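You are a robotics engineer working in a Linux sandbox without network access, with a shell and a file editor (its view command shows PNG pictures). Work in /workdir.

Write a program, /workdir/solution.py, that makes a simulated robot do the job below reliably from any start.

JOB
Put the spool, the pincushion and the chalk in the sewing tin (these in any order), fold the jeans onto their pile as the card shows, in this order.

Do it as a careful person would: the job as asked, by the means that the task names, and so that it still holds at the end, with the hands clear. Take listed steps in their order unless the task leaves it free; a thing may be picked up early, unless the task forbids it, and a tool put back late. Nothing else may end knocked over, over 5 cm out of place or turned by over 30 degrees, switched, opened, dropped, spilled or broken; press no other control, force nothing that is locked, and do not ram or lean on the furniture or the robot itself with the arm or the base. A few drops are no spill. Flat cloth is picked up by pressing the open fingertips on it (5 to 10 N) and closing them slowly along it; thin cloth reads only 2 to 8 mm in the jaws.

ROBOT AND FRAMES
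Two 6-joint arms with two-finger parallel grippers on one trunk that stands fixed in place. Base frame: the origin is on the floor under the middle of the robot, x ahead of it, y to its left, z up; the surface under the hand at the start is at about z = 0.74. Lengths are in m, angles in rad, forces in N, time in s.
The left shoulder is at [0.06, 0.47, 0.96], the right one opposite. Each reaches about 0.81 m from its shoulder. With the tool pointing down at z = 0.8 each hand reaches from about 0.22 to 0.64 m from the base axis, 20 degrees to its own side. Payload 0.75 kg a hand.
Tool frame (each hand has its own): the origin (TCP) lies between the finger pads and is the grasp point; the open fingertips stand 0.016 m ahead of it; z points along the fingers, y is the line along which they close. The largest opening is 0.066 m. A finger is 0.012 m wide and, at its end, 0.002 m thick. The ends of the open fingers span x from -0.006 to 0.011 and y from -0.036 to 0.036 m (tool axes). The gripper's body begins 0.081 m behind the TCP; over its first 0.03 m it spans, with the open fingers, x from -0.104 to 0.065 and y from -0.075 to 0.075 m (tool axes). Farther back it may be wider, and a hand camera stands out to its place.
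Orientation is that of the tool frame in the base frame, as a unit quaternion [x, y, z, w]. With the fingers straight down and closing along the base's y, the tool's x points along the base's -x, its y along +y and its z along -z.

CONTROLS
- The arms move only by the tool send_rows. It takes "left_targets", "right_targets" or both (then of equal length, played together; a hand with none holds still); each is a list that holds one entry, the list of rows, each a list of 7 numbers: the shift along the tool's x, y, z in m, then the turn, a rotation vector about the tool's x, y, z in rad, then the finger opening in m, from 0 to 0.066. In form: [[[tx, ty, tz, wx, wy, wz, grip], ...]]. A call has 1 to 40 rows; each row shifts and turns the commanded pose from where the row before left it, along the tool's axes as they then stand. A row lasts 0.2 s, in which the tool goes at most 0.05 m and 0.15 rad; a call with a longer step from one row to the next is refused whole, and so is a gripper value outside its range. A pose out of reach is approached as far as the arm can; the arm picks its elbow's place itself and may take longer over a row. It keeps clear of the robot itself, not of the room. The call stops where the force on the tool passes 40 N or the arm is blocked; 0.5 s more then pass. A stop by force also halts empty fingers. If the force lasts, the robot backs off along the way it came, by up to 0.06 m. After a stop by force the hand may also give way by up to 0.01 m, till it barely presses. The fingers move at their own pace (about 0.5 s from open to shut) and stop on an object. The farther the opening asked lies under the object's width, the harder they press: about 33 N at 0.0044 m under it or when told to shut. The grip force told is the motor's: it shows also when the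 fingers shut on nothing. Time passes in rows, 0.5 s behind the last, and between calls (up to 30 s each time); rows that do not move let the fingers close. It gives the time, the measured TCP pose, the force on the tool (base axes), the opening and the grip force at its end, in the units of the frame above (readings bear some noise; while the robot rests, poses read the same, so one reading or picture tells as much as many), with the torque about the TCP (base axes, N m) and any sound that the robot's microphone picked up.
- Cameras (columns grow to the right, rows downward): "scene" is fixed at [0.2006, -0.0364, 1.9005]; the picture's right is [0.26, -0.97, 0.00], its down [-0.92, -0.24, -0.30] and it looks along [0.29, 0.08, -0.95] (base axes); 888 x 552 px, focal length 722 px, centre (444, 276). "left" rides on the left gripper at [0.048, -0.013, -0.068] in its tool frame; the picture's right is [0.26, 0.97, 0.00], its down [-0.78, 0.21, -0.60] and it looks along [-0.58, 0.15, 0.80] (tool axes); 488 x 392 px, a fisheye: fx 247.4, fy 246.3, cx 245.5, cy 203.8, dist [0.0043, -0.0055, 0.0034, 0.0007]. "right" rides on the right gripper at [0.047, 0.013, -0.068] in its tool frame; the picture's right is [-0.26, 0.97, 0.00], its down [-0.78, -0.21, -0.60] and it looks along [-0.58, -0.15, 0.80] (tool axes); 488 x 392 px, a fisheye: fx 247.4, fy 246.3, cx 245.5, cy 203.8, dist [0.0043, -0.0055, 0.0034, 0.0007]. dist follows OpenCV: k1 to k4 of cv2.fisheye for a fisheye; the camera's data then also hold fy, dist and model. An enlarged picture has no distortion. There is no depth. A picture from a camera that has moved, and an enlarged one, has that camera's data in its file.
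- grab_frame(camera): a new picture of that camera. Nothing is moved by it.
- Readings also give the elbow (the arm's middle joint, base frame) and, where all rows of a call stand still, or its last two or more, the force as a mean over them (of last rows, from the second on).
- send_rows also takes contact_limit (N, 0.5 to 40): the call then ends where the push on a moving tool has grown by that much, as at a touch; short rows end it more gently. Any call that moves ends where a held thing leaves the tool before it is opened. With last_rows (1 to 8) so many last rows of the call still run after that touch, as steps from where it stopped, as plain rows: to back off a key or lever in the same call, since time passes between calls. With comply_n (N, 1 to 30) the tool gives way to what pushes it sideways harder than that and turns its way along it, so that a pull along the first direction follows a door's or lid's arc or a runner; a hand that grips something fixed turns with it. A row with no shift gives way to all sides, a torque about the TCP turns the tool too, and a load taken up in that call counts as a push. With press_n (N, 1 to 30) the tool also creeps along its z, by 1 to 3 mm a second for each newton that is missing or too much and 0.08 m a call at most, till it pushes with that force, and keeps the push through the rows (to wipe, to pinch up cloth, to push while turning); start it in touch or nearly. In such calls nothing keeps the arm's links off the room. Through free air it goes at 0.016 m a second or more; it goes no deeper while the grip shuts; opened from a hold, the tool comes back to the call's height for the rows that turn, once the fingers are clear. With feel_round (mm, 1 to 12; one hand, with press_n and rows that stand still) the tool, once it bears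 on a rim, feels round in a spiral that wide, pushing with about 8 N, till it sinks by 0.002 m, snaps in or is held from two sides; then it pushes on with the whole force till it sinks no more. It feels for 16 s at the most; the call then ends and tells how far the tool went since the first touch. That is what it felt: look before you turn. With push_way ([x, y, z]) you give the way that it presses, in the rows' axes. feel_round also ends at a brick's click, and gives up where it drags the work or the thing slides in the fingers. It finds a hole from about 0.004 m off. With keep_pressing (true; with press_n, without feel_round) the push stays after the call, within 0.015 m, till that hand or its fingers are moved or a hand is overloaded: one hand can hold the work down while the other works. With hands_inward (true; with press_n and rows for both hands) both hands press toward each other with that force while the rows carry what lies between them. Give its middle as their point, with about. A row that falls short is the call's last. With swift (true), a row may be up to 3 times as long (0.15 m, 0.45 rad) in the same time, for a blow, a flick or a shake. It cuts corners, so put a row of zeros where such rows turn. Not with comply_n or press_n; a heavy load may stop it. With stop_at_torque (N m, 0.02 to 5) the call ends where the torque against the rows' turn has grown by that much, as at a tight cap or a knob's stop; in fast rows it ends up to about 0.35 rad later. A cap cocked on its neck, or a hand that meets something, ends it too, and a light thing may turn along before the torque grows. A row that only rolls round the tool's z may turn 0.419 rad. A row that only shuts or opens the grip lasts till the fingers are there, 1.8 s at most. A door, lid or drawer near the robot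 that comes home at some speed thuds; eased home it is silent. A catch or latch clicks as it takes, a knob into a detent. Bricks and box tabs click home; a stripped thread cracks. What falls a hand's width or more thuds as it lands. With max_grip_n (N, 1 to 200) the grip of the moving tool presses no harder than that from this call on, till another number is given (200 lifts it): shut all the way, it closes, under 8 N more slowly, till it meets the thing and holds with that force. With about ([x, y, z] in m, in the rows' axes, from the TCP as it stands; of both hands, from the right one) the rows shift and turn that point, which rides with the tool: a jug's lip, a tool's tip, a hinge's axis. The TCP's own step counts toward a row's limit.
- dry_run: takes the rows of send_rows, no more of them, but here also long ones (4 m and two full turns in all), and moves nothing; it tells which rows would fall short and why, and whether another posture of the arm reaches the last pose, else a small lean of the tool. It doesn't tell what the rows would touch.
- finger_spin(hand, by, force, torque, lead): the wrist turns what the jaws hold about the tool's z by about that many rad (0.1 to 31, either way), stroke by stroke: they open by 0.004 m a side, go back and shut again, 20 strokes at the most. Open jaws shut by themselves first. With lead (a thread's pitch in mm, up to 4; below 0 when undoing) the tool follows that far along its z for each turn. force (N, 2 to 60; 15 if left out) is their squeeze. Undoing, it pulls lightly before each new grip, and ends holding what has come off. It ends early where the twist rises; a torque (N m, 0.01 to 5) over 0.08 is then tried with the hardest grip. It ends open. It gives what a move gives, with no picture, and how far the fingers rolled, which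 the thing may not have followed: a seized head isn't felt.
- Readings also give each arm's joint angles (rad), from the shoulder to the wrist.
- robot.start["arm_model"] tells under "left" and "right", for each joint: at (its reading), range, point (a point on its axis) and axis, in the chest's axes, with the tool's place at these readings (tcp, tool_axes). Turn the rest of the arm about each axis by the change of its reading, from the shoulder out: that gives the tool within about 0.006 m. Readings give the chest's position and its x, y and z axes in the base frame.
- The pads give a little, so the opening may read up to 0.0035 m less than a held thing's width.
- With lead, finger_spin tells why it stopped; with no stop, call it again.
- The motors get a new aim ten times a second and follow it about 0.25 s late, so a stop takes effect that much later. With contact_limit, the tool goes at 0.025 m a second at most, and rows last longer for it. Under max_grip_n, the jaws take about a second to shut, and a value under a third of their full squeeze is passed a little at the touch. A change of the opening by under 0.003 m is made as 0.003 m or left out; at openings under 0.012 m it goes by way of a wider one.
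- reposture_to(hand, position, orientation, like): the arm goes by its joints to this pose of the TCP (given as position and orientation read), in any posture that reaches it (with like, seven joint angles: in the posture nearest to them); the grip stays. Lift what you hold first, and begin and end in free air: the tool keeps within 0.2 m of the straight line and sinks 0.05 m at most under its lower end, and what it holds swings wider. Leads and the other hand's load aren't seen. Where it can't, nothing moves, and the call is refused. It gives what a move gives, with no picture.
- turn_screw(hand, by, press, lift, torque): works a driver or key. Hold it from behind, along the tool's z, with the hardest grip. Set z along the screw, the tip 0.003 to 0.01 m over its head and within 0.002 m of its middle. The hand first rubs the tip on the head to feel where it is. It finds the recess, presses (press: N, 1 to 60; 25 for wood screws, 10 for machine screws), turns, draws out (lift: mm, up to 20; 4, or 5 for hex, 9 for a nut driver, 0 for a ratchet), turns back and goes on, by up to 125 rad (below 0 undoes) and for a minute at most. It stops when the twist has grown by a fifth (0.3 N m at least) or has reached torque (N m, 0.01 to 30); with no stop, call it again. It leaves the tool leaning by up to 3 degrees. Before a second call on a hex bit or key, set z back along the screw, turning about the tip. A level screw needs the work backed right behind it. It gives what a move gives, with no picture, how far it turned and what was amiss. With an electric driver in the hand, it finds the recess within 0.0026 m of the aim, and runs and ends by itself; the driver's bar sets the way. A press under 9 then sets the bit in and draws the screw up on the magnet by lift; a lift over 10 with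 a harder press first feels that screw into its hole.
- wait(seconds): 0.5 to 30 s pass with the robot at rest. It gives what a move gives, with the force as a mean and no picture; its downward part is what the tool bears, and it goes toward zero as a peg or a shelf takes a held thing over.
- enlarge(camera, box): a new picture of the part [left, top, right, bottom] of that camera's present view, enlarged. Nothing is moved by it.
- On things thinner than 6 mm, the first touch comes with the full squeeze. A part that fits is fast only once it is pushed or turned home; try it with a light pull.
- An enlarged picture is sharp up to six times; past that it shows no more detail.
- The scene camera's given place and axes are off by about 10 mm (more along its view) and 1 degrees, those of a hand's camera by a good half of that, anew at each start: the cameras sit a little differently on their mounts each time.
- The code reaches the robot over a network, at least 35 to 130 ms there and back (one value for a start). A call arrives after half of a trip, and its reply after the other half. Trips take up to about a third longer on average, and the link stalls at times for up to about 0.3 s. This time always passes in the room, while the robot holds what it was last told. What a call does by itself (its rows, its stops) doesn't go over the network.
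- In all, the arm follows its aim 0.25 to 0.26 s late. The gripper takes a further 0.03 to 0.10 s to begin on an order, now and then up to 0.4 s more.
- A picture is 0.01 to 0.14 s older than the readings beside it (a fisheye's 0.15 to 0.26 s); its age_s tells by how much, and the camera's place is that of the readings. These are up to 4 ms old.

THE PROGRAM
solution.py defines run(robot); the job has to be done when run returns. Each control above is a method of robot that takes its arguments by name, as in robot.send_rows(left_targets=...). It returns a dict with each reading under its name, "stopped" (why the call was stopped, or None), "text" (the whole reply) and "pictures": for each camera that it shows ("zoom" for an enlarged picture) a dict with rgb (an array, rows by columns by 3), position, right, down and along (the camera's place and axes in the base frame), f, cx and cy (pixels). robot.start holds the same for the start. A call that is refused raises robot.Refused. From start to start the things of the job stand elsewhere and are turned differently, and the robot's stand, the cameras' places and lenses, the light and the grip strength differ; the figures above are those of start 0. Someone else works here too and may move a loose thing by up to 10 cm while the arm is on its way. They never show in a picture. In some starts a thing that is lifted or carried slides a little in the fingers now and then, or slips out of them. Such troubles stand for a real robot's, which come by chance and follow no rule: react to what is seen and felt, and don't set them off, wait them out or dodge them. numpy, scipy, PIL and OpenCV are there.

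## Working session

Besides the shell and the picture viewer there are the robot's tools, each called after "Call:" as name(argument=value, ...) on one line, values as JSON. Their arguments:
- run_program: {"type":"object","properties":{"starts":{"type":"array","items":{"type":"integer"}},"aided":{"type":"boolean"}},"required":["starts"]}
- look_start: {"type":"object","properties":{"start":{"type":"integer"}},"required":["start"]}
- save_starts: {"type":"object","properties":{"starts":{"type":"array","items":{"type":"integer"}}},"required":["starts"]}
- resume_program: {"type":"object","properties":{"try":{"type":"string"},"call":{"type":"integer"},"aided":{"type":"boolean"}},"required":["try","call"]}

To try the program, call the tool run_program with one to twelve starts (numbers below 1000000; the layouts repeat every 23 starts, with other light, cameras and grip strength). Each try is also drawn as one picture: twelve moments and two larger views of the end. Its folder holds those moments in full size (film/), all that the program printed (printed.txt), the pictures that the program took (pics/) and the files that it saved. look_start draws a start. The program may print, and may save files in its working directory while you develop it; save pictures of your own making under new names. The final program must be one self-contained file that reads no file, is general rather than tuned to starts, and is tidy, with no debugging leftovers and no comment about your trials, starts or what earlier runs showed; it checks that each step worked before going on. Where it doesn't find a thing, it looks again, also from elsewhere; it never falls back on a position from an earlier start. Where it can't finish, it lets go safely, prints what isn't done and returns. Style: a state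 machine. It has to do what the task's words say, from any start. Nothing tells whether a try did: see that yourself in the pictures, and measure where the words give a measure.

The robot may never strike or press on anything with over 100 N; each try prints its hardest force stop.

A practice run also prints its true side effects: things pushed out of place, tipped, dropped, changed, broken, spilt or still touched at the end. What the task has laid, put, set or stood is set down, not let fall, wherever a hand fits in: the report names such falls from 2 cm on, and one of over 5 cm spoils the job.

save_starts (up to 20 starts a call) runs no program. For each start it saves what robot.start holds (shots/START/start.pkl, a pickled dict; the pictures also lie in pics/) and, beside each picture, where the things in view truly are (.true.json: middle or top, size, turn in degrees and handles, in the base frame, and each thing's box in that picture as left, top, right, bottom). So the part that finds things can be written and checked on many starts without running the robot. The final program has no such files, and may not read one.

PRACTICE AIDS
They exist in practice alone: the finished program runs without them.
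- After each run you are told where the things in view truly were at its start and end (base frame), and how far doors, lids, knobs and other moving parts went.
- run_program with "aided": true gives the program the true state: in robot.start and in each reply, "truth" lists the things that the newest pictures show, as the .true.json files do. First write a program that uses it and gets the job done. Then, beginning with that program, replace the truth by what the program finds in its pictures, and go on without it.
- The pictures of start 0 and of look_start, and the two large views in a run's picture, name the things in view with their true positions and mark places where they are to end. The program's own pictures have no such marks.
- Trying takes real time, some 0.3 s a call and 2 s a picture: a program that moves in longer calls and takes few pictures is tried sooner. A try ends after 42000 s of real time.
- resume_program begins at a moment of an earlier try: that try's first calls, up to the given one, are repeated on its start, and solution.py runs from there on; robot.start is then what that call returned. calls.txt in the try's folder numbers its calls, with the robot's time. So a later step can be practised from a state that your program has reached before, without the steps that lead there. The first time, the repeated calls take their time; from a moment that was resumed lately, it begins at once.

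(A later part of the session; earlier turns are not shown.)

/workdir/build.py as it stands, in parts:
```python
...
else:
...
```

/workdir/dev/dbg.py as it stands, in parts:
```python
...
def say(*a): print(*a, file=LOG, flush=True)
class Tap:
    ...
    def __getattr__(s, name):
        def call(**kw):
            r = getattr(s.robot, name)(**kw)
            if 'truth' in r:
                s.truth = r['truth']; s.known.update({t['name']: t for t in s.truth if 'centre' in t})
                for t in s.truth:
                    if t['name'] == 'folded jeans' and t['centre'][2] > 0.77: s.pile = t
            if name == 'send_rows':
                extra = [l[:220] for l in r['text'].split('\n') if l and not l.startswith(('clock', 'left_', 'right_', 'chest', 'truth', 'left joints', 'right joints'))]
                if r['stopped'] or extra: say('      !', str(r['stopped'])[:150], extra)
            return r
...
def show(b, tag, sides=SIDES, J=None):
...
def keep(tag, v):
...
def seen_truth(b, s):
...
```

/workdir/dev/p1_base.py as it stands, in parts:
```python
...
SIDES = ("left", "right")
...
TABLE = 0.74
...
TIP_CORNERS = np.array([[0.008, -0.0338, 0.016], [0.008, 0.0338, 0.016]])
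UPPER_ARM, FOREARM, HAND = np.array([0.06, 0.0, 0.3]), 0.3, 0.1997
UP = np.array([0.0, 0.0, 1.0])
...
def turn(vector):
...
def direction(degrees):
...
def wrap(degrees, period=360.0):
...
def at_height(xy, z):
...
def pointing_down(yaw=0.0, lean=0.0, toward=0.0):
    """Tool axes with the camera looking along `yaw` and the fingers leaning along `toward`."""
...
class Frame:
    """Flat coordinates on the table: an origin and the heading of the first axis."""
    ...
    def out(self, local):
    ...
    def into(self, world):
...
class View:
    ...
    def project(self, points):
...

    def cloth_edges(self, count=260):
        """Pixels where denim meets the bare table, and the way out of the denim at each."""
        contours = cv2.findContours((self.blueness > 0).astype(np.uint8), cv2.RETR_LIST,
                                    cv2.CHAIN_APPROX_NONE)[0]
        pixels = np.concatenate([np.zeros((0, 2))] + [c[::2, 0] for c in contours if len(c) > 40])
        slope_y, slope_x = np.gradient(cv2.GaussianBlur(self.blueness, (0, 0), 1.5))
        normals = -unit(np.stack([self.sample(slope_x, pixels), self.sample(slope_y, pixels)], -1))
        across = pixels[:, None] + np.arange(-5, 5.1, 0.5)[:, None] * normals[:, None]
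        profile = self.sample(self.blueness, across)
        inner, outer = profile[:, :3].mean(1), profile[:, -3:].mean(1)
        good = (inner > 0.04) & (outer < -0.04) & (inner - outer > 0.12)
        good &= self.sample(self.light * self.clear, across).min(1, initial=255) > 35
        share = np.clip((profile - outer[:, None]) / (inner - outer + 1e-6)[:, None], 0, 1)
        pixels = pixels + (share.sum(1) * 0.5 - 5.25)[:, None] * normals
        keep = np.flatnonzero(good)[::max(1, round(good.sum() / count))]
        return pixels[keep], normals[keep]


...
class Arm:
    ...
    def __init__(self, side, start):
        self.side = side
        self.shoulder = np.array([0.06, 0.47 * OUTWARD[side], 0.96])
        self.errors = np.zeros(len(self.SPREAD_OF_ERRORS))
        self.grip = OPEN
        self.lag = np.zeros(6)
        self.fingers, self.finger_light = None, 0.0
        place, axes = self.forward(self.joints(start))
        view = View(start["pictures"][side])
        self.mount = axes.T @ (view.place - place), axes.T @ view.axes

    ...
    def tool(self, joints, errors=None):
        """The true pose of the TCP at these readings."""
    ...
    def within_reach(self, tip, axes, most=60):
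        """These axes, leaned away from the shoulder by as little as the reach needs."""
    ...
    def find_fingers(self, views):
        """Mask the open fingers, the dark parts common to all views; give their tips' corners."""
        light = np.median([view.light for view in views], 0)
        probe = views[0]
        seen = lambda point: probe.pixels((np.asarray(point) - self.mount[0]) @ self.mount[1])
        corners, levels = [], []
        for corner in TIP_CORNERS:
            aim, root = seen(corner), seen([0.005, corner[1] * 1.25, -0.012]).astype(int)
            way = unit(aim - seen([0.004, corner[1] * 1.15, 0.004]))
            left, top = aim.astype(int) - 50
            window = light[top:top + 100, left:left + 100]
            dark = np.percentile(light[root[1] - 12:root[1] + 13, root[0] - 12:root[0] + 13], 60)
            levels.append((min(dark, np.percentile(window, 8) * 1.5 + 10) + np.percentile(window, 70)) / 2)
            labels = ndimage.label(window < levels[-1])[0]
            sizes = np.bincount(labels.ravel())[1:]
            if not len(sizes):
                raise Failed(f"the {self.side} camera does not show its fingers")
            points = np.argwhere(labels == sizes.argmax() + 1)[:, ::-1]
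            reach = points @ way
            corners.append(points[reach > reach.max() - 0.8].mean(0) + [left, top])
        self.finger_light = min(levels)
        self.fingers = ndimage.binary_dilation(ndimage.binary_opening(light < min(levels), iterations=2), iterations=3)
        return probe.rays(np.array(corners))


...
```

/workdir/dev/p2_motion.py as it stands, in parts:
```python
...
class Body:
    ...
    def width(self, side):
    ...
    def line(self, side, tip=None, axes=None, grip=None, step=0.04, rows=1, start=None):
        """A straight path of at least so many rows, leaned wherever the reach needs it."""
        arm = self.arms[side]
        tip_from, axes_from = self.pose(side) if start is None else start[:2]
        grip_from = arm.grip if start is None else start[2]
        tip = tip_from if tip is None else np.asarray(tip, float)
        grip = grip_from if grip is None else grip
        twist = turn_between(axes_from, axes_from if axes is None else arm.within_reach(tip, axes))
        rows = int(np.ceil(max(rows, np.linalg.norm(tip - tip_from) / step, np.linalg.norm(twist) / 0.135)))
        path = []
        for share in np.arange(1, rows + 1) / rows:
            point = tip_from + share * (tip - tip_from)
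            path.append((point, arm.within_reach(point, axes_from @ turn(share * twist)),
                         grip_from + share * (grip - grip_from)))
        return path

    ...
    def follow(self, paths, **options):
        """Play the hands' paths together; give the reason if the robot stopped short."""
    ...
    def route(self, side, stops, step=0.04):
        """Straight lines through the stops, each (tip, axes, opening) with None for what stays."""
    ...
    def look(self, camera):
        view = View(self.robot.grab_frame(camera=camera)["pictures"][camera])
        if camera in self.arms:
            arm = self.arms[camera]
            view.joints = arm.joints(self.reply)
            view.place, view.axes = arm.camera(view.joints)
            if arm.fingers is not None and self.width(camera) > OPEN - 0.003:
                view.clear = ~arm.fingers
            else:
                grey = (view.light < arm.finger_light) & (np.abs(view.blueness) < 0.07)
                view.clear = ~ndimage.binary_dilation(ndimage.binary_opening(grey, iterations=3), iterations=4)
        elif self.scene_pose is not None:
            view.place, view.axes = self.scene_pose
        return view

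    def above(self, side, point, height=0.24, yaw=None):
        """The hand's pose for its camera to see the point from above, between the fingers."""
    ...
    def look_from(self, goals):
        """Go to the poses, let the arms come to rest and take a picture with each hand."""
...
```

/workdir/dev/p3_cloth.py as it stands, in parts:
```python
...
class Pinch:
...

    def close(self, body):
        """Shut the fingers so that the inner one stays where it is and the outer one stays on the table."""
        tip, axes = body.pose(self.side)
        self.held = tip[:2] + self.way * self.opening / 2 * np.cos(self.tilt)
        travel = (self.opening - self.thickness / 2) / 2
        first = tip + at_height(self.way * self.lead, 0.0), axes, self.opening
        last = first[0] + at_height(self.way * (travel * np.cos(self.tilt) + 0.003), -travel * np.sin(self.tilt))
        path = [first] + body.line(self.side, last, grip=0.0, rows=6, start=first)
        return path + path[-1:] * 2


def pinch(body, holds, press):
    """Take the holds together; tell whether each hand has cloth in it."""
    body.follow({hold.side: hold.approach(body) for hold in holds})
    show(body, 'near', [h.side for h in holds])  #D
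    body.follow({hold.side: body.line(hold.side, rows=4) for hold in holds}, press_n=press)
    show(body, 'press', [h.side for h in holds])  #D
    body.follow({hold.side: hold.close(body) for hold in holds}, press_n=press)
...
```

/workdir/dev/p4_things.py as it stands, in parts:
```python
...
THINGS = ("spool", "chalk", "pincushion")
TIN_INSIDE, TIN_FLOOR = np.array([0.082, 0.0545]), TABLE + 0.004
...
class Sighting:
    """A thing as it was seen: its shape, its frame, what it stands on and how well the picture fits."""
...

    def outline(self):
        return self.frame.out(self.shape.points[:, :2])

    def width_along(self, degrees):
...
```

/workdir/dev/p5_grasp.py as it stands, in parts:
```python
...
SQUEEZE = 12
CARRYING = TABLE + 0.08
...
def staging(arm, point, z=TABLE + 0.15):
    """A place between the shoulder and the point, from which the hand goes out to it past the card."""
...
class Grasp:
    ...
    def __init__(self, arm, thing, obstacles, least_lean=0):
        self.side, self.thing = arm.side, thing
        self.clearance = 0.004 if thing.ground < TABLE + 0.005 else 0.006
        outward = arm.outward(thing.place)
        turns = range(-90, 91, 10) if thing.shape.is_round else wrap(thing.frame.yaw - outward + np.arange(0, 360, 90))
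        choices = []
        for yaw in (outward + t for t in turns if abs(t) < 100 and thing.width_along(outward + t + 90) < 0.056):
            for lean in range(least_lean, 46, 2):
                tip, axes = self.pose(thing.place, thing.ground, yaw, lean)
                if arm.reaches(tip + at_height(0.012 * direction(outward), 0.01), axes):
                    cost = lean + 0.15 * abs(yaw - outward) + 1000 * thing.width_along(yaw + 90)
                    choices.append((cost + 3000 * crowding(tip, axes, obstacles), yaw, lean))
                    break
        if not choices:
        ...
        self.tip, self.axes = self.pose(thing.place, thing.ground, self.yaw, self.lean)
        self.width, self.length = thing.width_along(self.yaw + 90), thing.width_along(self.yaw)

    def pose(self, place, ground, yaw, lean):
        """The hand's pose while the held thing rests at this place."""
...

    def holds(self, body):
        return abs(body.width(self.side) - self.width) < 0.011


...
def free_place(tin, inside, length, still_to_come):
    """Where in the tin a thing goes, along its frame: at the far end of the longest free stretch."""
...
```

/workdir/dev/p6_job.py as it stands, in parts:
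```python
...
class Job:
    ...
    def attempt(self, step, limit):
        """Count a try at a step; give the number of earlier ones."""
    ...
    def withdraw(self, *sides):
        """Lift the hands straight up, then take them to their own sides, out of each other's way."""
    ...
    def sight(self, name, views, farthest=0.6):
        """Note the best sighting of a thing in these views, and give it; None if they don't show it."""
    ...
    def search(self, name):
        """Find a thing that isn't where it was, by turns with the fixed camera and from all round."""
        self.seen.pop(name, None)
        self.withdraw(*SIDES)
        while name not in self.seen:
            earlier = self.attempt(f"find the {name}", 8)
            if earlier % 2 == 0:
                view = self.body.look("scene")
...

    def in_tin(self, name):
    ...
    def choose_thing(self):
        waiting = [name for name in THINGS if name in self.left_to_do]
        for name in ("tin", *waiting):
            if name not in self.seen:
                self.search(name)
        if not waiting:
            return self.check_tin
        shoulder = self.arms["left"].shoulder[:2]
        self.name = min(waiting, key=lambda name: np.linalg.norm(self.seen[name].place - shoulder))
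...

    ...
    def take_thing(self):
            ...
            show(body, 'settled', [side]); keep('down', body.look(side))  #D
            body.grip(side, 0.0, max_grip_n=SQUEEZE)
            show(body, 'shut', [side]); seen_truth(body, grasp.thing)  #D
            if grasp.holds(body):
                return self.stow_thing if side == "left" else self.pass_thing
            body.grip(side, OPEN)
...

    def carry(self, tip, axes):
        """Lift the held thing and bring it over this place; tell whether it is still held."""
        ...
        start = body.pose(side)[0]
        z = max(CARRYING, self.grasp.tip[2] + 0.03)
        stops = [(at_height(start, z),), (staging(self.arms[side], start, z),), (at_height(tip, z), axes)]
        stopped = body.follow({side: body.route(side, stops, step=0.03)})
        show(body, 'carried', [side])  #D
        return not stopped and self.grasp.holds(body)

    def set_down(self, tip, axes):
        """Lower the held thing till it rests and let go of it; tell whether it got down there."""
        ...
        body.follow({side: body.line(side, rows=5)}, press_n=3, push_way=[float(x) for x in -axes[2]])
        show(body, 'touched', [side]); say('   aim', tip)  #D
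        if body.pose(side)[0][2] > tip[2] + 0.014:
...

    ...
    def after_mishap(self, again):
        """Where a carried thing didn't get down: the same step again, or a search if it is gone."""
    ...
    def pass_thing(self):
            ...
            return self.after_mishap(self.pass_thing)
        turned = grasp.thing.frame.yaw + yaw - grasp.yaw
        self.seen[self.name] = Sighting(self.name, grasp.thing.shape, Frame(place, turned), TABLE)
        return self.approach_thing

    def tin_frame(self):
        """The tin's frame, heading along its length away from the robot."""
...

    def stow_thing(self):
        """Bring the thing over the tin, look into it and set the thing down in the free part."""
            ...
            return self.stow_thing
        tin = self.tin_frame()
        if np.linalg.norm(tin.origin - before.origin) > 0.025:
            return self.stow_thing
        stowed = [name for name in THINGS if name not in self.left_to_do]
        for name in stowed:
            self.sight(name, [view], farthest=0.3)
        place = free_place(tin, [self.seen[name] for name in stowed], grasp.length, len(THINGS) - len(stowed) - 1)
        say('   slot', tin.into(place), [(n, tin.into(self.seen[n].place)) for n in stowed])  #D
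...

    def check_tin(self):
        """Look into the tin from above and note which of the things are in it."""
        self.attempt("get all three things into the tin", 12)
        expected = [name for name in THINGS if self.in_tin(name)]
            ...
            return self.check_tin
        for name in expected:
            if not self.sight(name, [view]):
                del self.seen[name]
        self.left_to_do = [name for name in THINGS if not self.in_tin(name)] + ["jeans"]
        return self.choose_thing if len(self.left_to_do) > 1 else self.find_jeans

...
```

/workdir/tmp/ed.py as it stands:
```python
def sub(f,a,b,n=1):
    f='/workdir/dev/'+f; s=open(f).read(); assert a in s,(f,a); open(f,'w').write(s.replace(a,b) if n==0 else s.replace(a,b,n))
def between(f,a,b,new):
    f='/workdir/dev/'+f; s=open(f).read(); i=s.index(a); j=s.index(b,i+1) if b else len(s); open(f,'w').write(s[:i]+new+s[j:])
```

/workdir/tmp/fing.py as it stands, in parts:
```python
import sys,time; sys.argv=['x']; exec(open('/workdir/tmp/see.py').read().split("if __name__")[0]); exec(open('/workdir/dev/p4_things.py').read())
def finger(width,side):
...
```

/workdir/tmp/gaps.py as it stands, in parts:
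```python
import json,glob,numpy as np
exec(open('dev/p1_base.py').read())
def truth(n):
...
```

View /workdir/tmp/t.png

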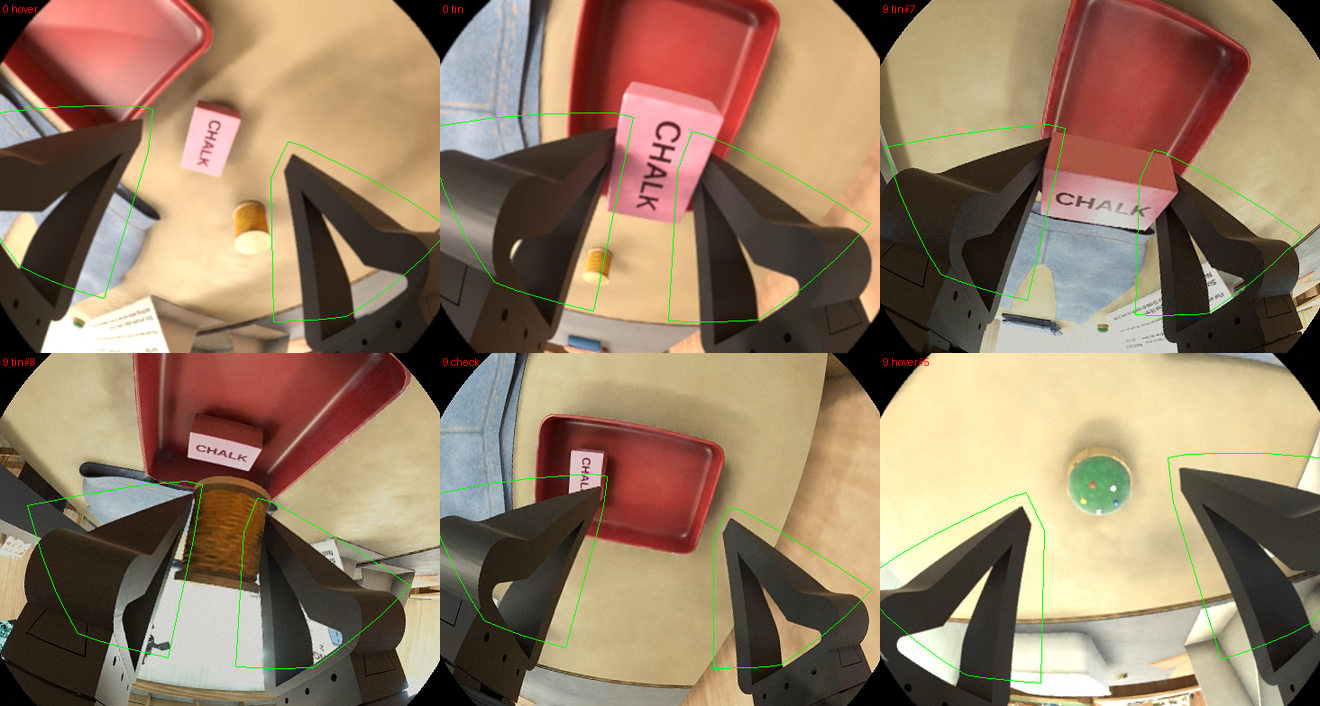

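```bash
cd /workdir && python3 - <<'E'
exec(open('/workdir/tmp/ed.py').read())
sub('p1_base.py','''    def cloth_edges(self''','''    def hide(self, points):
        """Leave out the part of the picture that a convex body covers."""
        hull = cv2.convexHull(self.project(points).astype(np.int32))
        self.clear = self.clear & (cv2.fillConvexPoly(np.zeros(self.clear.shape, np.uint8), hull, 1) == 0)

    def cloth_edges(self''')
sub('p1_base.py','''UPPER_ARM, FOREARM''','''# One finger as a wedge, in the tool frame, with its pad at y = 0.
FINGER = np.array([(x, y, z) for z in np.linspace(-0.07, 0.018, 6)
                   for x in (-0.003 + 0.3 * (z - 0.034), 0.013 + 0.15 * (0.018 - z))
                   for y in (-0.002, 0.005 + 0.5 * (0.018 - z))])
UPPER_ARM, FOREARM''')
sub('p1_base.py','self.fingers, self.finger_light = None, 0.0','self.fingers = None')
sub('p1_base.py','        self.finger_light = min(levels)\n','')
between('p2_motion.py','''            else:
                grey =''','        elif self.scene_pose','''            else:
                view.clear = ~ndimage.binary_dilation(ndimage.binary_opening(view.light < 15, iterations=3), iterations=4)
                place, axes = arm.tool(view.joints)
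                for side in (-1, 1):
                    view.hide(place + (FINGER + (0, self.width(camera) / 2, 0)) * (1, side, 1) @ axes.T)
''')
# the opening changes at once
sub('p2_motion.py','''        grip_from = arm.grip if start is None else start[2]
''','')
sub('p2_motion.py','grip = grip_from if grip is None else grip','''if grip is None:
            grip = arm.grip if start is None else start[2]''')
sub('p2_motion.py','''            path.append((point, arm.within_reach(point, axes_from @ turn(share * twist)),
                         grip_from + share * (grip - grip_from)))''','''            path.append((point, arm.within_reach(point, axes_from @ turn(share * twist)), grip))''')
sub('p3_cloth.py','''        path = [first] + body.line(self.side, last, grip=0.0, rows=6, start=first)
''','''        path = [first] + body.line(self.side, last, rows=6, start=first)
        path = [(*row[:2], opening) for row, opening in zip(path, np.linspace(self.opening, 0.0, len(path)))]
''')
sub('p5_grasp.py','''    def holds(self, body):''','''    def close(self, body):
        """Shut the fingers gently and note how the thing sits in them; tell whether it is there."""
        body.grip(self.side, 0.0, max_grip_n=SQUEEZE)
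        tip, axes = body.pose(self.side)
        points = np.c_[self.thing.outline(), self.thing.shape.points[:, 2] + self.thing.ground]
        middle = points.mean(0)
        self.in_hand = (middle + 1.25 * (points - middle) - tip) @ axes
        return self.holds(body)

    def look(self, body):
        """The hand's picture without the held thing."""
        view = body.look(self.side)
        tip, axes = body.pose(self.side)
        view.hide(tip + self.in_hand @ axes.T)
        return view

    def holds(self, body):''')
sub('p5_grasp.py','''thing.width_along(self.yaw)
''','''thing.width_along(self.yaw)
        self.in_hand = None
''')
sub('p4_things.py','''    def outline(self):''','''    def carried(self, before, after):
        """The same thing, moved along with a frame."""
        frame = Frame(after.out(before.into(self.place)), self.frame.yaw + after.yaw - before.yaw)
        return Sighting(self.name, self.shape, frame, self.ground, self.fit)

    def outline(self):''')
sub('p6_job.py','''            body.grip(side, 0.0, max_grip_n=SQUEEZE)
            show(body, 'shut', [side]); seen_truth(body, grasp.thing)  #D
            if grasp.holds(body):
''','''            if grasp.close(body):
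                show(body, 'shut', [side]); seen_truth(body, grasp.thing)  #D
''')
sub('p6_job.py','''        stopped = body.follow({side: body.route(side, stops, step=0.03)})
''','''        path = body.route(side, stops, step=0.03)
        stopped = body.follow({side: path + path[-1:] * 2})
''')
sub('p6_job.py','''        show(body, 'touched', [side]); say('   aim', tip)  #D''','''        show(body, 'touched', [side]); say('   aim', tip); keep('touched', body.look(side)); say('   true', body.robot.known[self.name] if body.robot.known else '')  #D''')
between('p6_job.py','    def stow_thing(self):','    def check_tin(self):','''    def tin_stayed(self, view):
        """Whether the view shows the tin where it was seen before; if not, note its new place."""
        tin, before = self.seen["tin"], self.tin_frame()
        whole = slice(0, None), slice(0, None)
        drawn, red = tin.drawn(view, whole), coloured(view, "tin")
        misfit = (red & ~drawn & ndimage.binary_dilation(drawn, iterations=60)).sum() + (drawn & ~red & ndimage.binary_opening(view.blueness > -0.05, iterations=2)).sum()
        say('   tin drawn', drawn.sum(), 'red outside', (red & ~drawn).sum(), 'not red inside', (drawn & ~red).sum())  #D
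        found = self.sight("tin", [view]) or self.sight("tin", [self.body.look("scene")], farthest=2.0)
        if found and np.linalg.norm(found.place - tin.place) < 0.012 and abs(wrap(found.frame.yaw - tin.frame.yaw, 180)) < 8:
            self.seen["tin"] = tin
            return True
        for name in set(THINGS) - set(self.left_to_do):
            self.seen[name] = self.seen[name].carried(before, self.tin_frame())
        return False

    def stow_thing(self):
        """Bring the thing over the tin, see that this hasn't moved and set the thing down in its free part."""
        grasp, tin = self.grasp, self.tin_frame()
        self.attempt(f"put the {self.name} in the tin", 8)
        lean = min(grasp.lean, max(26, grasp.lean - 12))
        if not self.carry(tin.out((-0.025, 0.0)), pointing_down(tin.yaw, lean, tin.yaw), CARRYING + 0.02):
            return self.after_mishap(self.stow_thing)
        view = grasp.look(self.body)
        keep('tin', view)  #D
        if not self.tin_stayed(view):
            return self.stow_thing
        stowed = [self.seen[name] for name in THINGS if name not in self.left_to_do]
        place = free_place(tin, stowed, grasp.length, len(THINGS) - len(stowed) - 1)
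        say('   slot', tin.into(place), [(s.name, tin.into(s.place)) for s in stowed])  #D
        if not self.set_down(*grasp.pose(place, TIN_FLOOR, tin.yaw, lean)):
            return self.after_mishap(self.stow_thing)
        self.seen[self.name] = grasp.thing.carried(Frame(grasp.thing.place, grasp.yaw), Frame(place, tin.yaw))
        return self.check_tin

''')
between('p6_job.py','        whole = slice(0, None)','        found = self.sight("tin", [view]) or','')
sub('p6_job.py','''        turned = grasp.thing.frame.yaw + yaw - grasp.yaw
        self.seen[self.name] = Sighting(self.name, grasp.thing.shape, Frame(place, turned), TABLE)
''','''        self.seen[self.name] = grasp.thing.carried(Frame(grasp.thing.place, grasp.yaw), Frame(place, yaw))
''')
sub('p6_job.py','def carry(self, tip, axes):','def carry(self, place, axes, z=CARRYING):')
sub('p6_job.py','''        z = max(CARRYING, self.grasp.tip[2] + 0.03)
        stops = [(at_height(start, z),), (staging(self.arms[side], start, z),), (at_height(tip, z), axes)]''','''        lift = max(CARRYING, self.grasp.tip[2] + 0.03)
        stops = [(at_height(start, lift),), (staging(self.arms[side], start, lift),), (at_height(place, max(z, lift)), axes)]''')
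# first look into the tin, and look from the side so that the fingers hide none of it
sub('p6_job.py','''        self.withdraw(*SIDES)
        return self.choose_thing

    # ---''','''        self.withdraw(*SIDES)
        return self.check_tin

    # ---''')
between('p6_job.py','''        self.attempt("get all three''','''        for name in expected:''','''        self.attempt("get all three things into the tin", 14)
        if "tin" not in self.seen:
            self.search("tin")
        before = self.seen.pop("tin")
        yaw = wrap(before.frame.yaw + 120, 180) - 30 - 180 * (wrap(before.frame.yaw + 120, 180) > 75)
        view = self.body.look_from({"left": self.body.above("left", before.place + 0.02 * direction(yaw), 0.24, yaw)})["left"]
        keep('check', view)  #D
        if not self.sight("tin", [view]) or np.linalg.norm(self.seen["tin"].place - before.place) > 0.03:
            return self.check_tin
''')
between('p6_job.py','''        for name in expected:''','''        self.left_to_do = [name''','''        for name in THINGS:
            if not self.sight(name, [view], farthest=0.33) and self.in_tin(name):
                del self.seen[name]
''')
sub('p6_job.py','''        for name in ("tin", *waiting):
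            if name not in self.seen:
                self.search(name)
        if not waiting:
            return self.check_tin
''','''        for name in waiting:
            if name not in self.seen:
                self.search(name)
''')
E
grep -n "def check_tin" -A22 dev/p6_job.py
```

```text
265:    def check_tin(self):
266-        """Look into the tin from above and note which of the things are in it."""
267-        self.attempt("get all three things into the tin", 14)
268-        if "tin" not in self.seen:
269-            self.search("tin")
270-        before = self.seen.pop("tin")
271-        yaw = wrap(before.frame.yaw + 120, 180) - 30 - 180 * (wrap(before.frame.yaw + 120, 180) > 75)
272-        view = self.body.look_from({"left": self.body.above("left", before.place + 0.02 * direction(yaw), 0.24, yaw)})["left"]
273-        keep('check', view)  #D
274-        if not self.sight("tin", [view]) or np.linalg.norm(self.seen["tin"].place - before.place) > 0.03:
275-            return self.check_tin
276-        for name in THINGS:
277-            if not self.sight(name, [view], farthest=0.33) and self.in_tin(name):
278-                del self.seen[name]
279-        self.left_to_do = [name for name in THINGS if not self.in_tin(name)] + ["jeans"]
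280-        return self.choose_thing if len(self.left_to_do) > 1 else self.find_jeans
281-
282-    def find_jeans(self):
283-        return self.park
284-
285-    # ------------------------------------------------ the end
286-
287-    def park(self):
```

```bash
cd /workdir && python3 - <<'E'
exec(open('/workdir/tmp/ed.py').read())
between('p6_job.py','''        before = self.seen.pop("tin")''','''        for name in THINGS:
            if not self.sight(name, [view], farthest=0.33)''','''        tin = self.tin_frame()
        del self.seen["tin"]
        view = self.body.look_from({"left": self.body.above("left", tin.out((0.025, 0.0)), 0.24, tin.yaw)})["left"]
        keep('check', view)  #D
        if not self.sight("tin", [view]) or np.linalg.norm(self.seen["tin"].place - tin.origin) > 0.03:
            return self.check_tin
''')
sub('dbg.py',"if l and not l.startswith(('clock',","if l and not l.startswith(('stops so far', 'clock',")
E
python3 build.py dev
```

```text
(no output)
```

Call:
run_program(starts=[0,2,5,9,14,21,7,18], aided=true)

```text
start 0: the program ran to its end; ended at 107 s after 89 calls; force stops 0; side effects: none; picture: runs/013_start0/film.png
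truly, at the start (base frame, m): spool middle [0.655, 0.392, 0.76], turned 26.0 degrees; sewing tin top [0.43, 0.42, 0.744], turned -90.0 degrees; pincushion middle [0.732, -0.372, 0.757], turned -79.0 degrees; chalk middle [0.565, 0.421, 0.75], turned -58.0 degrees; blue jeans middle [0.47, -0.003, 0.744], its own corners (two of the hem, then the upper outer ends) [[0.282, -0.323, 0.749], [0.658, -0.323, 0.749], [0.597, 0.321, 0.748], [0.346, 0.321, 0.751]], the middle of its top edge [0.47, 0.322, 0.742], 100% lying open; sewing tin middle [0.43, 0.42, 0.757], turned -90.0 degrees; folded jeans middle [0.407, -0.48, 0.779], turned -98.0 degrees; folded jeans middle [0.404, -0.476, 0.753], turned -100.0 degrees
truly, at the end (base frame, m): spool middle [0.32, 0.417, 0.76], turned 38.0 degrees; sewing tin top [0.43, 0.42, 0.744], turned -90.0 degrees; pincushion middle [0.732, -0.372, 0.757], turned -79.0 degrees; chalk middle [0.481, 0.419, 0.754], turned 0.0 degrees; blue jeans middle [0.47, -0.003, 0.744], its own corners (two of the hem, then the upper outer ends) [[0.282, -0.323, 0.749], [0.658, -0.323, 0.749], [0.597, 0.321, 0.748], [0.346, 0.321, 0.751]], the middle of its top edge [0.47, 0.322, 0.742], 100% lying open; folded jeans middle [0.407, -0.48, 0.779], turned -98.0 degrees; folded jeans middle [0.404, -0.476, 0.753], turned -100.0 degrees; sewing tin middle [0.43, 0.42, 0.757], turned -90.0 degrees
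Stopped: could not put the spool in the tin. Not done: spool, pincushion, jeans.

start 2: the program ran to its end; ended at 132 s after 107 calls; force stops 0; side effects: none; picture: runs/013_start2/film.png
truly, at the start (base frame, m): spool middle [0.599, 0.504, 0.76], turned -101.0 degrees; sewing tin top [0.38, 0.42, 0.744], turned -90.0 degrees; pincushion middle [0.686, -0.435, 0.757], turned -50.0 degrees; chalk middle [0.707, 0.311, 0.75], turned -4.0 degrees; blue jeans middle [0.42, -0.003, 0.744], its own corners (two of the hem, then the upper outer ends) [[0.232, -0.323, 0.749], [0.608, -0.323, 0.749], [0.547, 0.321, 0.748], [0.296, 0.321, 0.751]], the middle of its top edge [0.42, 0.322, 0.742], 100% lying open; folded jeans middle [0.383, -0.462, 0.779], turned -88.0 degrees; sewing tin middle [0.38, 0.42, 0.757], turned -90.0 degrees; folded jeans middle [0.377, -0.453, 0.753], turned -91.0 degrees
truly, at the end (base frame, m): spool middle [0.436, 0.42, 0.764], turned -104.0 degrees; sewing tin top [0.38, 0.42, 0.744], turned -90.0 degrees; pincushion middle [0.325, 0.419, 0.761], turned 52.0 degrees; chalk middle [0.383, 0.419, 0.754], turned -2.0 degrees; blue jeans middle [0.42, -0.003, 0.744], its own corners (two of the hem, then the upper outer ends) [[0.232, -0.323, 0.749], [0.608, -0.323, 0.749], [0.548, 0.322, 0.747], [0.296, 0.321, 0.751]], the middle of its top edge [0.42, 0.322, 0.742], 100% lying open; folded jeans middle [0.383, -0.462, 0.779], turned -88.0 degrees; folded jeans middle [0.377, -0.453, 0.753], turned -91.0 degrees; sewing tin middle [0.38, 0.42, 0.757], turned -90.0 degrees

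start 5: the program ran to its end; ended at 127 s after 105 calls; force stops 0; side effects: none; picture: runs/013_start5/film.png
truly, at the start (base frame, m): spool middle [0.558, 0.435, 0.76], turned -76.0 degrees; sewing tin top [0.43, 0.47, 0.744], turned -90.0 degrees; pincushion middle [0.716, -0.302, 0.757], turned 96.0 degrees; chalk middle [0.651, 0.449, 0.75], turned 43.0 degrees; blue jeans middle [0.443, 0.038, 0.744], its own corners (two of the hem, then the upper outer ends) [[0.253, -0.28, 0.749], [0.628, -0.283, 0.749], [0.573, 0.361, 0.748], [0.321, 0.363, 0.751]], the middle of its top edge [0.445, 0.363, 0.742], 100% lying open; sewing tin middle [0.43, 0.47, 0.757], turned -90.0 degrees
truly, at the end (base frame, m): spool middle [0.481, 0.468, 0.764], turned -73.0 degrees; sewing tin top [0.43, 0.47, 0.744], turned -90.0 degrees; pincushion middle [0.374, 0.469, 0.761], turned -178.0 degrees; chalk middle [0.433, 0.467, 0.754], turned -1.0 degrees; blue jeans middle [0.443, 0.038, 0.744], its own corners (two of the hem, then the upper outer ends) [[0.253, -0.28, 0.749], [0.628, -0.283, 0.749], [0.573, 0.361, 0.748], [0.321, 0.363, 0.751]], the middle of its top edge [0.445, 0.363, 0.742], 100% lying open; folded jeans middle [0.398, -0.424, 0.779], turned -80.0 degrees; folded jeans middle [0.388, -0.42, 0.753], turned -82.0 degrees; sewing tin middle [0.43, 0.47, 0.757], turned -90.0 degrees

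start 9: the program ran to its end; ended at 116 s after 80 calls; force stops 0; side effects: none; picture: runs/013_start9/film.png
truly, at the start (base frame, m): spool middle [0.719, 0.279, 0.76], turned 6.0 degrees; sewing tin top [0.454, 0.423, 0.744], turned 174.0 degrees; pincushion middle [0.664, -0.418, 0.757], turned 123.0 degrees; chalk middle [0.587, 0.427, 0.75], turned 76.0 degrees; blue jeans middle [0.402, -0.038, 0.744], its own corners (two of the hem, then the upper outer ends) [[0.201, -0.349, 0.749], [0.576, -0.365, 0.749], [0.543, 0.281, 0.748], [0.292, 0.291, 0.751]], the middle of its top edge [0.415, 0.287, 0.742], 100% lying open; folded jeans middle [0.388, -0.543, 0.779], turned -70.0 degrees; folded jeans middle [0.377, -0.541, 0.753], turned -73.0 degrees; sewing tin middle [0.454, 0.423, 0.757], turned 174.0 degrees
truly, at the end (base frame, m): spool middle [0.442, 0.56, 0.757], turned -4.0 degrees; pincushion middle [0.664, -0.418, 0.757], turned 123.0 degrees; chalk middle [0.446, 0.374, 0.754], turned -94.0 degrees; blue jeans middle [0.402, -0.038, 0.744], its own corners (two of the hem, then the upper outer ends) [[0.201, -0.349, 0.749], [0.576, -0.365, 0.749], [0.543, 0.281, 0.748], [0.292, 0.291, 0.751]], the middle of its top edge [0.415, 0.287, 0.742], 100% lying open; folded jeans middle [0.388, -0.543, 0.779], turned -70.0 degrees; sewing tin middle [0.451, 0.424, 0.757], turned 176.0 degrees; folded jeans middle [0.377, -0.541, 0.753], turned -73.0 degrees
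Stopped: could not put the spool in the tin. Not done: spool, pincushion, jeans.

start 14: the program ran to its end; ended at 220 s after 219 calls; force stops 0; side effects: none; picture: runs/013_start14/film.png
truly, at the start (base frame, m): spool middle [0.684, 0.442, 0.76], turned -90.0 degrees; sewing tin top [0.43, 0.47, 0.744], turned -90.0 degrees; pincushion middle [0.621, -0.312, 0.757], turned 168.0 degrees; chalk middle [0.609, 0.403, 0.75], turned -16.0 degrees; blue jeans middle [0.47, 0.047, 0.744], its own corners (two of the hem, then the upper outer ends) [[0.282, -0.273, 0.749], [0.658, -0.273, 0.749], [0.597, 0.371, 0.748], [0.346, 0.371, 0.751]], the middle of its top edge [0.47, 0.372, 0.742], 100% lying open; sewing tin middle [0.43, 0.47, 0.757], turned -90.0 degrees
truly, at the end (base frame, m): spool middle [0.438, 0.469, 0.764], turned -87.0 degrees; sewing tin top [0.43, 0.47, 0.744], turned -90.0 degrees; pincushion middle [0.621, -0.312, 0.757], turned 168.0 degrees; chalk middle [0.481, 0.47, 0.754], turned -1.0 degrees; blue jeans middle [0.47, 0.047, 0.744], its own corners (two of the hem, then the upper outer ends) [[0.282, -0.273, 0.749], [0.658, -0.273, 0.749], [0.598, 0.372, 0.746], [0.346, 0.371, 0.751]], the middle of its top edge [0.47, 0.372, 0.742], 100% lying open; folded jeans middle [0.387, -0.402, 0.779], turned -97.0 degrees; folded jeans middle [0.384, -0.397, 0.753], turned -99.0 degrees; sewing tin middle [0.43, 0.47, 0.757], turned -90.0 degrees
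Stopped: could not find the spool. Not done: spool, pincushion, jeans.

start 21: the program ran to its end; ended at 147 s after 126 calls; force stops 0; side effects: none; picture: runs/013_start21/film.png
truly, at the start (base frame, m): spool middle [0.577, 0.436, 0.76], turned 135.0 degrees; sewing tin top [0.43, 0.47, 0.744], turned -90.0 degrees; pincushion middle [0.653, -0.475, 0.757], turned -27.0 degrees; chalk middle [0.728, 0.518, 0.75], turned 100.0 degrees; blue jeans middle [0.446, 0.044, 0.744], its own corners (two of the hem, then the upper outer ends) [[0.243, -0.266, 0.749], [0.618, -0.284, 0.749], [0.589, 0.362, 0.748], [0.338, 0.374, 0.751]], the middle of its top edge [0.462, 0.369, 0.742], 100% lying open; sewing tin middle [0.43, 0.47, 0.757], turned -90.0 degrees
truly, at the end (base frame, m): spool middle [0.485, 0.47, 0.764], turned 139.0 degrees; sewing tin top [0.43, 0.47, 0.744], turned -90.0 degrees; pincushion middle [0.391, 0.469, 0.761], turned 71.0 degrees; chalk middle [0.438, 0.469, 0.754], turned 92.0 degrees; blue jeans middle [0.446, 0.044, 0.744], its own corners (two of the hem, then the upper outer ends) [[0.243, -0.266, 0.749], [0.618, -0.284, 0.749], [0.589, 0.362, 0.748], [0.338, 0.374, 0.751]], the middle of its top edge [0.462, 0.369, 0.742], 100% lying open; folded jeans middle [0.381, -0.401, 0.779], turned -95.0 degrees; folded jeans middle [0.378, -0.395, 0.753], turned -98.0 degrees; sewing tin middle [0.43, 0.47, 0.757], turned -90.0 degrees

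start 7: the program ran to its end; ended at 150 s after 123 calls; force stops 0; side effects: none; picture: runs/013_start7/film.png
truly, at the start (base frame, m): spool middle [0.6, 0.322, 0.76], turned -35.0 degrees; sewing tin top [0.38, 0.47, 0.744], turned -90.0 degrees; pincushion middle [0.559, -0.502, 0.757], turned -132.0 degrees; chalk middle [0.632, 0.473, 0.75], turned 89.0 degrees; blue jeans middle [0.392, 0.057, 0.744], its own corners (two of the hem, then the upper outer ends) [[0.185, -0.25, 0.749], [0.56, -0.273, 0.749], [0.539, 0.373, 0.748], [0.288, 0.388, 0.751]], the middle of its top edge [0.412, 0.382, 0.742], 100% lying open; sewing tin middle [0.38, 0.47, 0.757], turned -90.0 degrees
truly, at the end (base frame, m): spool middle [0.436, 0.47, 0.764], turned -19.0 degrees; sewing tin top [0.38, 0.47, 0.744], turned -90.0 degrees; pincushion middle [0.323, 0.469, 0.761], turned -24.0 degrees; chalk middle [0.378, 0.47, 0.754], turned 0.0 degrees; blue jeans middle [0.392, 0.057, 0.744], its own corners (two of the hem, then the upper outer ends) [[0.185, -0.25, 0.749], [0.56, -0.273, 0.749], [0.539, 0.373, 0.748], [0.288, 0.388, 0.751]], the middle of its top edge [0.412, 0.382, 0.742], 100% lying open; folded jeans middle [0.374, -0.386, 0.779], turned -87.0 degrees; sewing tin middle [0.38, 0.47, 0.757], turned -90.0 degrees; folded jeans middle [0.366, -0.377, 0.753], turned -90.0 degrees

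start 18: the program ran to its end; ended at 144 s after 118 calls; force stops 0; side effects: none; picture: runs/013_start18/film.png
truly, at the start (base frame, m): spool middle [0.613, 0.401, 0.76], turned 99.0 degrees; sewing tin top [0.43, 0.37, 0.744], turned -90.0 degrees; pincushion middle [0.723, -0.34, 0.757], turned -164.0 degrees; chalk middle [0.603, 0.325, 0.75], turned 178.0 degrees; blue jeans middle [0.434, -0.06, 0.744], its own corners (two of the hem, then the upper outer ends) [[0.249, -0.381, 0.749], [0.624, -0.378, 0.749], [0.559, 0.265, 0.748], [0.307, 0.263, 0.751]], the middle of its top edge [0.431, 0.265, 0.742], 100% lying open; sewing tin middle [0.43, 0.37, 0.757], turned -90.0 degrees; folded jeans middle [0.401, -0.532, 0.779], turned -106.0 degrees; folded jeans middle [0.398, -0.528, 0.753], turned -108.0 degrees
truly, at the end (base frame, m): spool middle [0.487, 0.37, 0.764], turned 105.0 degrees; sewing tin top [0.43, 0.37, 0.744], turned -90.0 degrees; pincushion middle [0.388, 0.368, 0.761], turned -82.0 degrees; chalk middle [0.438, 0.37, 0.754], turned -179.0 degrees; blue jeans middle [0.434, -0.06, 0.744], its own corners (two of the hem, then the upper outer ends) [[0.249, -0.381, 0.749], [0.624, -0.378, 0.749], [0.559, 0.266, 0.747], [0.307, 0.263, 0.751]], the middle of its top edge [0.431, 0.265, 0.742], 100% lying open; folded jeans middle [0.401, -0.532, 0.779], turned -106.0 degrees; sewing tin middle [0.43, 0.37, 0.757], turned -90.0 degrees; folded jeans middle [0.398, -0.528, 0.753], turned -108.0 degrees
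```

```bash
cd /workdir && for s in 0 9 14; do echo "--- $s"; grep -A24 -m1 "== stow_thing spool" runs/013_start$s/log.txt | grep -v "^==\|^   no\|true {" | cut -c1-130 | head -13; done; python3 tmp/see.py 4 400 "013/0:tin#2,tin#3" "013/9:tin#3,tin#4" "013/14:check#3,check#4,search,touched#2"
```

```text
--- 0
carried   t=71.4/82 l [0.407  0.4178 0.8366] z=[ 0.16 -0.01 -0.99] F=[6.5, -0.9, -2.0] w=0.0327 g=10.2
   saw tin [0.391 0.414] yaw 5 g 0.740 fit 0.81 shape 0 err [-39.  -6.] dyaw 5 true z 0.757 tilt 0
carried   t=73.3/85 l [0.3655 0.4122 0.8406] z=[ 0.18  0.02 -0.98] F=[6.0, -0.7, -3.3] w=0.0327 g=10.3
   saw tin [0.44  0.417] yaw 0 g 0.740 fit 0.97 shape 0 err [10. -3.] dyaw 0 true z 0.757 tilt 0
carried   t=75.2/88 l [0.4149 0.4159 0.8385] z=[ 0.16 -0.   -0.99] F=[-5.3, 0.9, -0.3] w=0.0327 g=10.1
   saw tin [0.362 0.411] yaw 4 g 0.740 fit 0.89 shape 0 err [-68.  -9.] dyaw 4 true z 0.757 tilt 0
carried   t=77.2/90 l [0.3362 0.4101 0.8393] z=[ 0.17  0.01 -0.99] F=[6.0, -0.6, -3.7] w=0.0327 g=9.3
   saw tin [0.439 0.417] yaw 0 g 0.740 fit 0.89 shape 0 err [ 9. -3.] dyaw 0 true z 0.757 tilt 0
carried   t=79.3/94 l [0.4136 0.4188 0.8342] z=[ 0.16  0.01 -0.99] F=[-6.1, 0.3, -0.7] w=0.0327 g=9.9
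   saw tin [0.36  0.411] yaw 4 g 0.740 fit 0.89 shape 0 err [-70.  -9.] dyaw 4 true z 0.757 tilt 0
carried   t=81.4/96 l [0.3303 0.4084 0.8384] z=[ 0.17  0.01 -0.99] F=[5.8, -1.5, -3.1] w=0.0327 g=9.6
   saw tin [0.437 0.418] yaw 0 g 0.740 fit 0.90 shape 0 err [ 7. -2.] dyaw 0 true z 0.757 tilt 0
carried   t=83.5/100 l [0.413  0.4184 0.8409] z=[ 0.16  0.   -0.99] F=[-6.2, 0.3, -0.1] w=0.0327 g=9.3
--- 9
carried   t=77.3/88 l [0.4566 0.4502 0.8393] z=[-0.05 -0.44 -0.9 ] F=[-5.9, -1.7, -0.2] w=0.0306 g=9.5
   saw tin [0.463 0.484] yaw 94 g 0.740 fit 0.81 shape 0 err [ 9. 61.] dyaw 10 true z 0.757 tilt 0
carried   t=79.3/91 l [0.4576 0.5096 0.837 ] z=[ 0.02 -0.44 -0.9 ] F=[-0.1, 0.3, -4.8] w=0.0306 g=9.7
   saw tin [0.465 0.412] yaw 90 g 0.740 fit 0.92 shape 0 err [ 11. -11.] dyaw 6 true z 0.757 tilt 0
carried   t=81.4/94 l [0.4648 0.4345 0.8384] z=[-0.01 -0.44 -0.9 ] F=[0.0, 0.4, -4.0] w=0.0306 g=10.0
   saw tin [0.463 0.479] yaw 94 g 0.740 fit 0.88 shape 0 err [ 9. 56.] dyaw 10 true z 0.757 tilt 0
carried   t=83.5/97 l [0.4602 0.5039 0.838 ] z=[ 0.03 -0.44 -0.9 ] F=[0.0, -1.1, -5.0] w=0.0306 g=10.1
   saw tin [0.462 0.406] yaw 86 g 0.740 fit 0.89 shape 0 err [  8. -17.] dyaw 2 true z 0.757 tilt 0
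carried   t=85.7/100 l [0.4622 0.4328 0.8367] z=[-0.04 -0.44 -0.9 ] F=[0.3, -1.3, -5.1] w=0.0306 g=9.6
   saw tin [0.455 0.423] yaw 85 g 0.740 fit 0.99 shape 0 err [ 1. -0.] dyaw 1 true z 0.757 tilt 0
carried   t=87.3/102 l [0.4515 0.4479 0.8366] z=[-0.05 -0.44 -0.9 ] F=[4.5, 1.1, -3.1] w=0.0306 g=10.0
   saw tin [0.468 0.42 ] yaw 84 g 0.740 fit 0.89 shape 0 err [14. -3.] dyaw 0 true z 0.757 tilt 0
carried   t=89.0/105 l [0.4724 0.4389 0.8397] z=[-0.04 -0.44 -0.9 ] F=[-6.5, -1.3, 0.3] w=0.0306 g=10.1
--- 14
carried   t=72.4/88 l [0.4034 0.4662 0.8422] z=[ 0.26 -0.01 -0.97] F=[7.6, 0.3, -1.9] w=0.0326 g=9.6
   saw tin [0.425 0.474] yaw 0 g 0.740 fit 0.97 shape 0 err [-5.  4.] dyaw 0 true z 0.757 tilt 0
   slot [0.0011 0.    ] [('chalk', array([0.052 , 0.0005]))]
lowered   t=73.8/90 l [0.4281 0.4754 0.8002] z=[ 0.24 -0.   -0.97] F=[-6.6, -0.2, 1.4] w=0.0326 g=9.8
lowered   t=77.1/93 l [0.4287 0.4741 0.7564] z=[ 0.24  0.01 -0.97] F=[2.5, 0.7, -4.6] w=0.0326 g=10.0
touched   t=78.7/95 l [0.4322 0.4739 0.7573] z=[ 0.26  0.01 -0.97] F=[-1.6, 0.8, 2.3] w=0.0326 g=10.0
   aim [0.429 0.474 0.748]
   saw tin [0.425 0.475] yaw 0 g 0.740 fit 0.97 shape 0 err [-5.  5.] dyaw 0 true z 0.757 tilt 0
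   saw chalk [0.481 0.475] yaw 0 g 0.744 fit 0.83 shape 0 err [-0.  5.] dyaw 1 true z 0.754 tilt 0
   saw spool [0.435 0.477] yaw 0 g 0.744 fit 0.76 shape 0 err [-3.  8.] dyaw 87 true z 0.764 tilt 0
   saw tin [0.425 0.475] yaw 0 g 0.740 fit 0.97 shape 0 err [-5.  5.] dyaw 0 true z 0.757 tilt 0
   saw chalk [0.481 0.475] yaw 0 g 0.744 fit 0.85 shape 0 err [-0.  5.] dyaw 1 true z 0.754 tilt 0
   saw spool [0.434 0.475] yaw 0 g 0.744 fit 0.84 shape 0 err [-4.  6.] dyaw 87 true z 0.764 tilt 0
```

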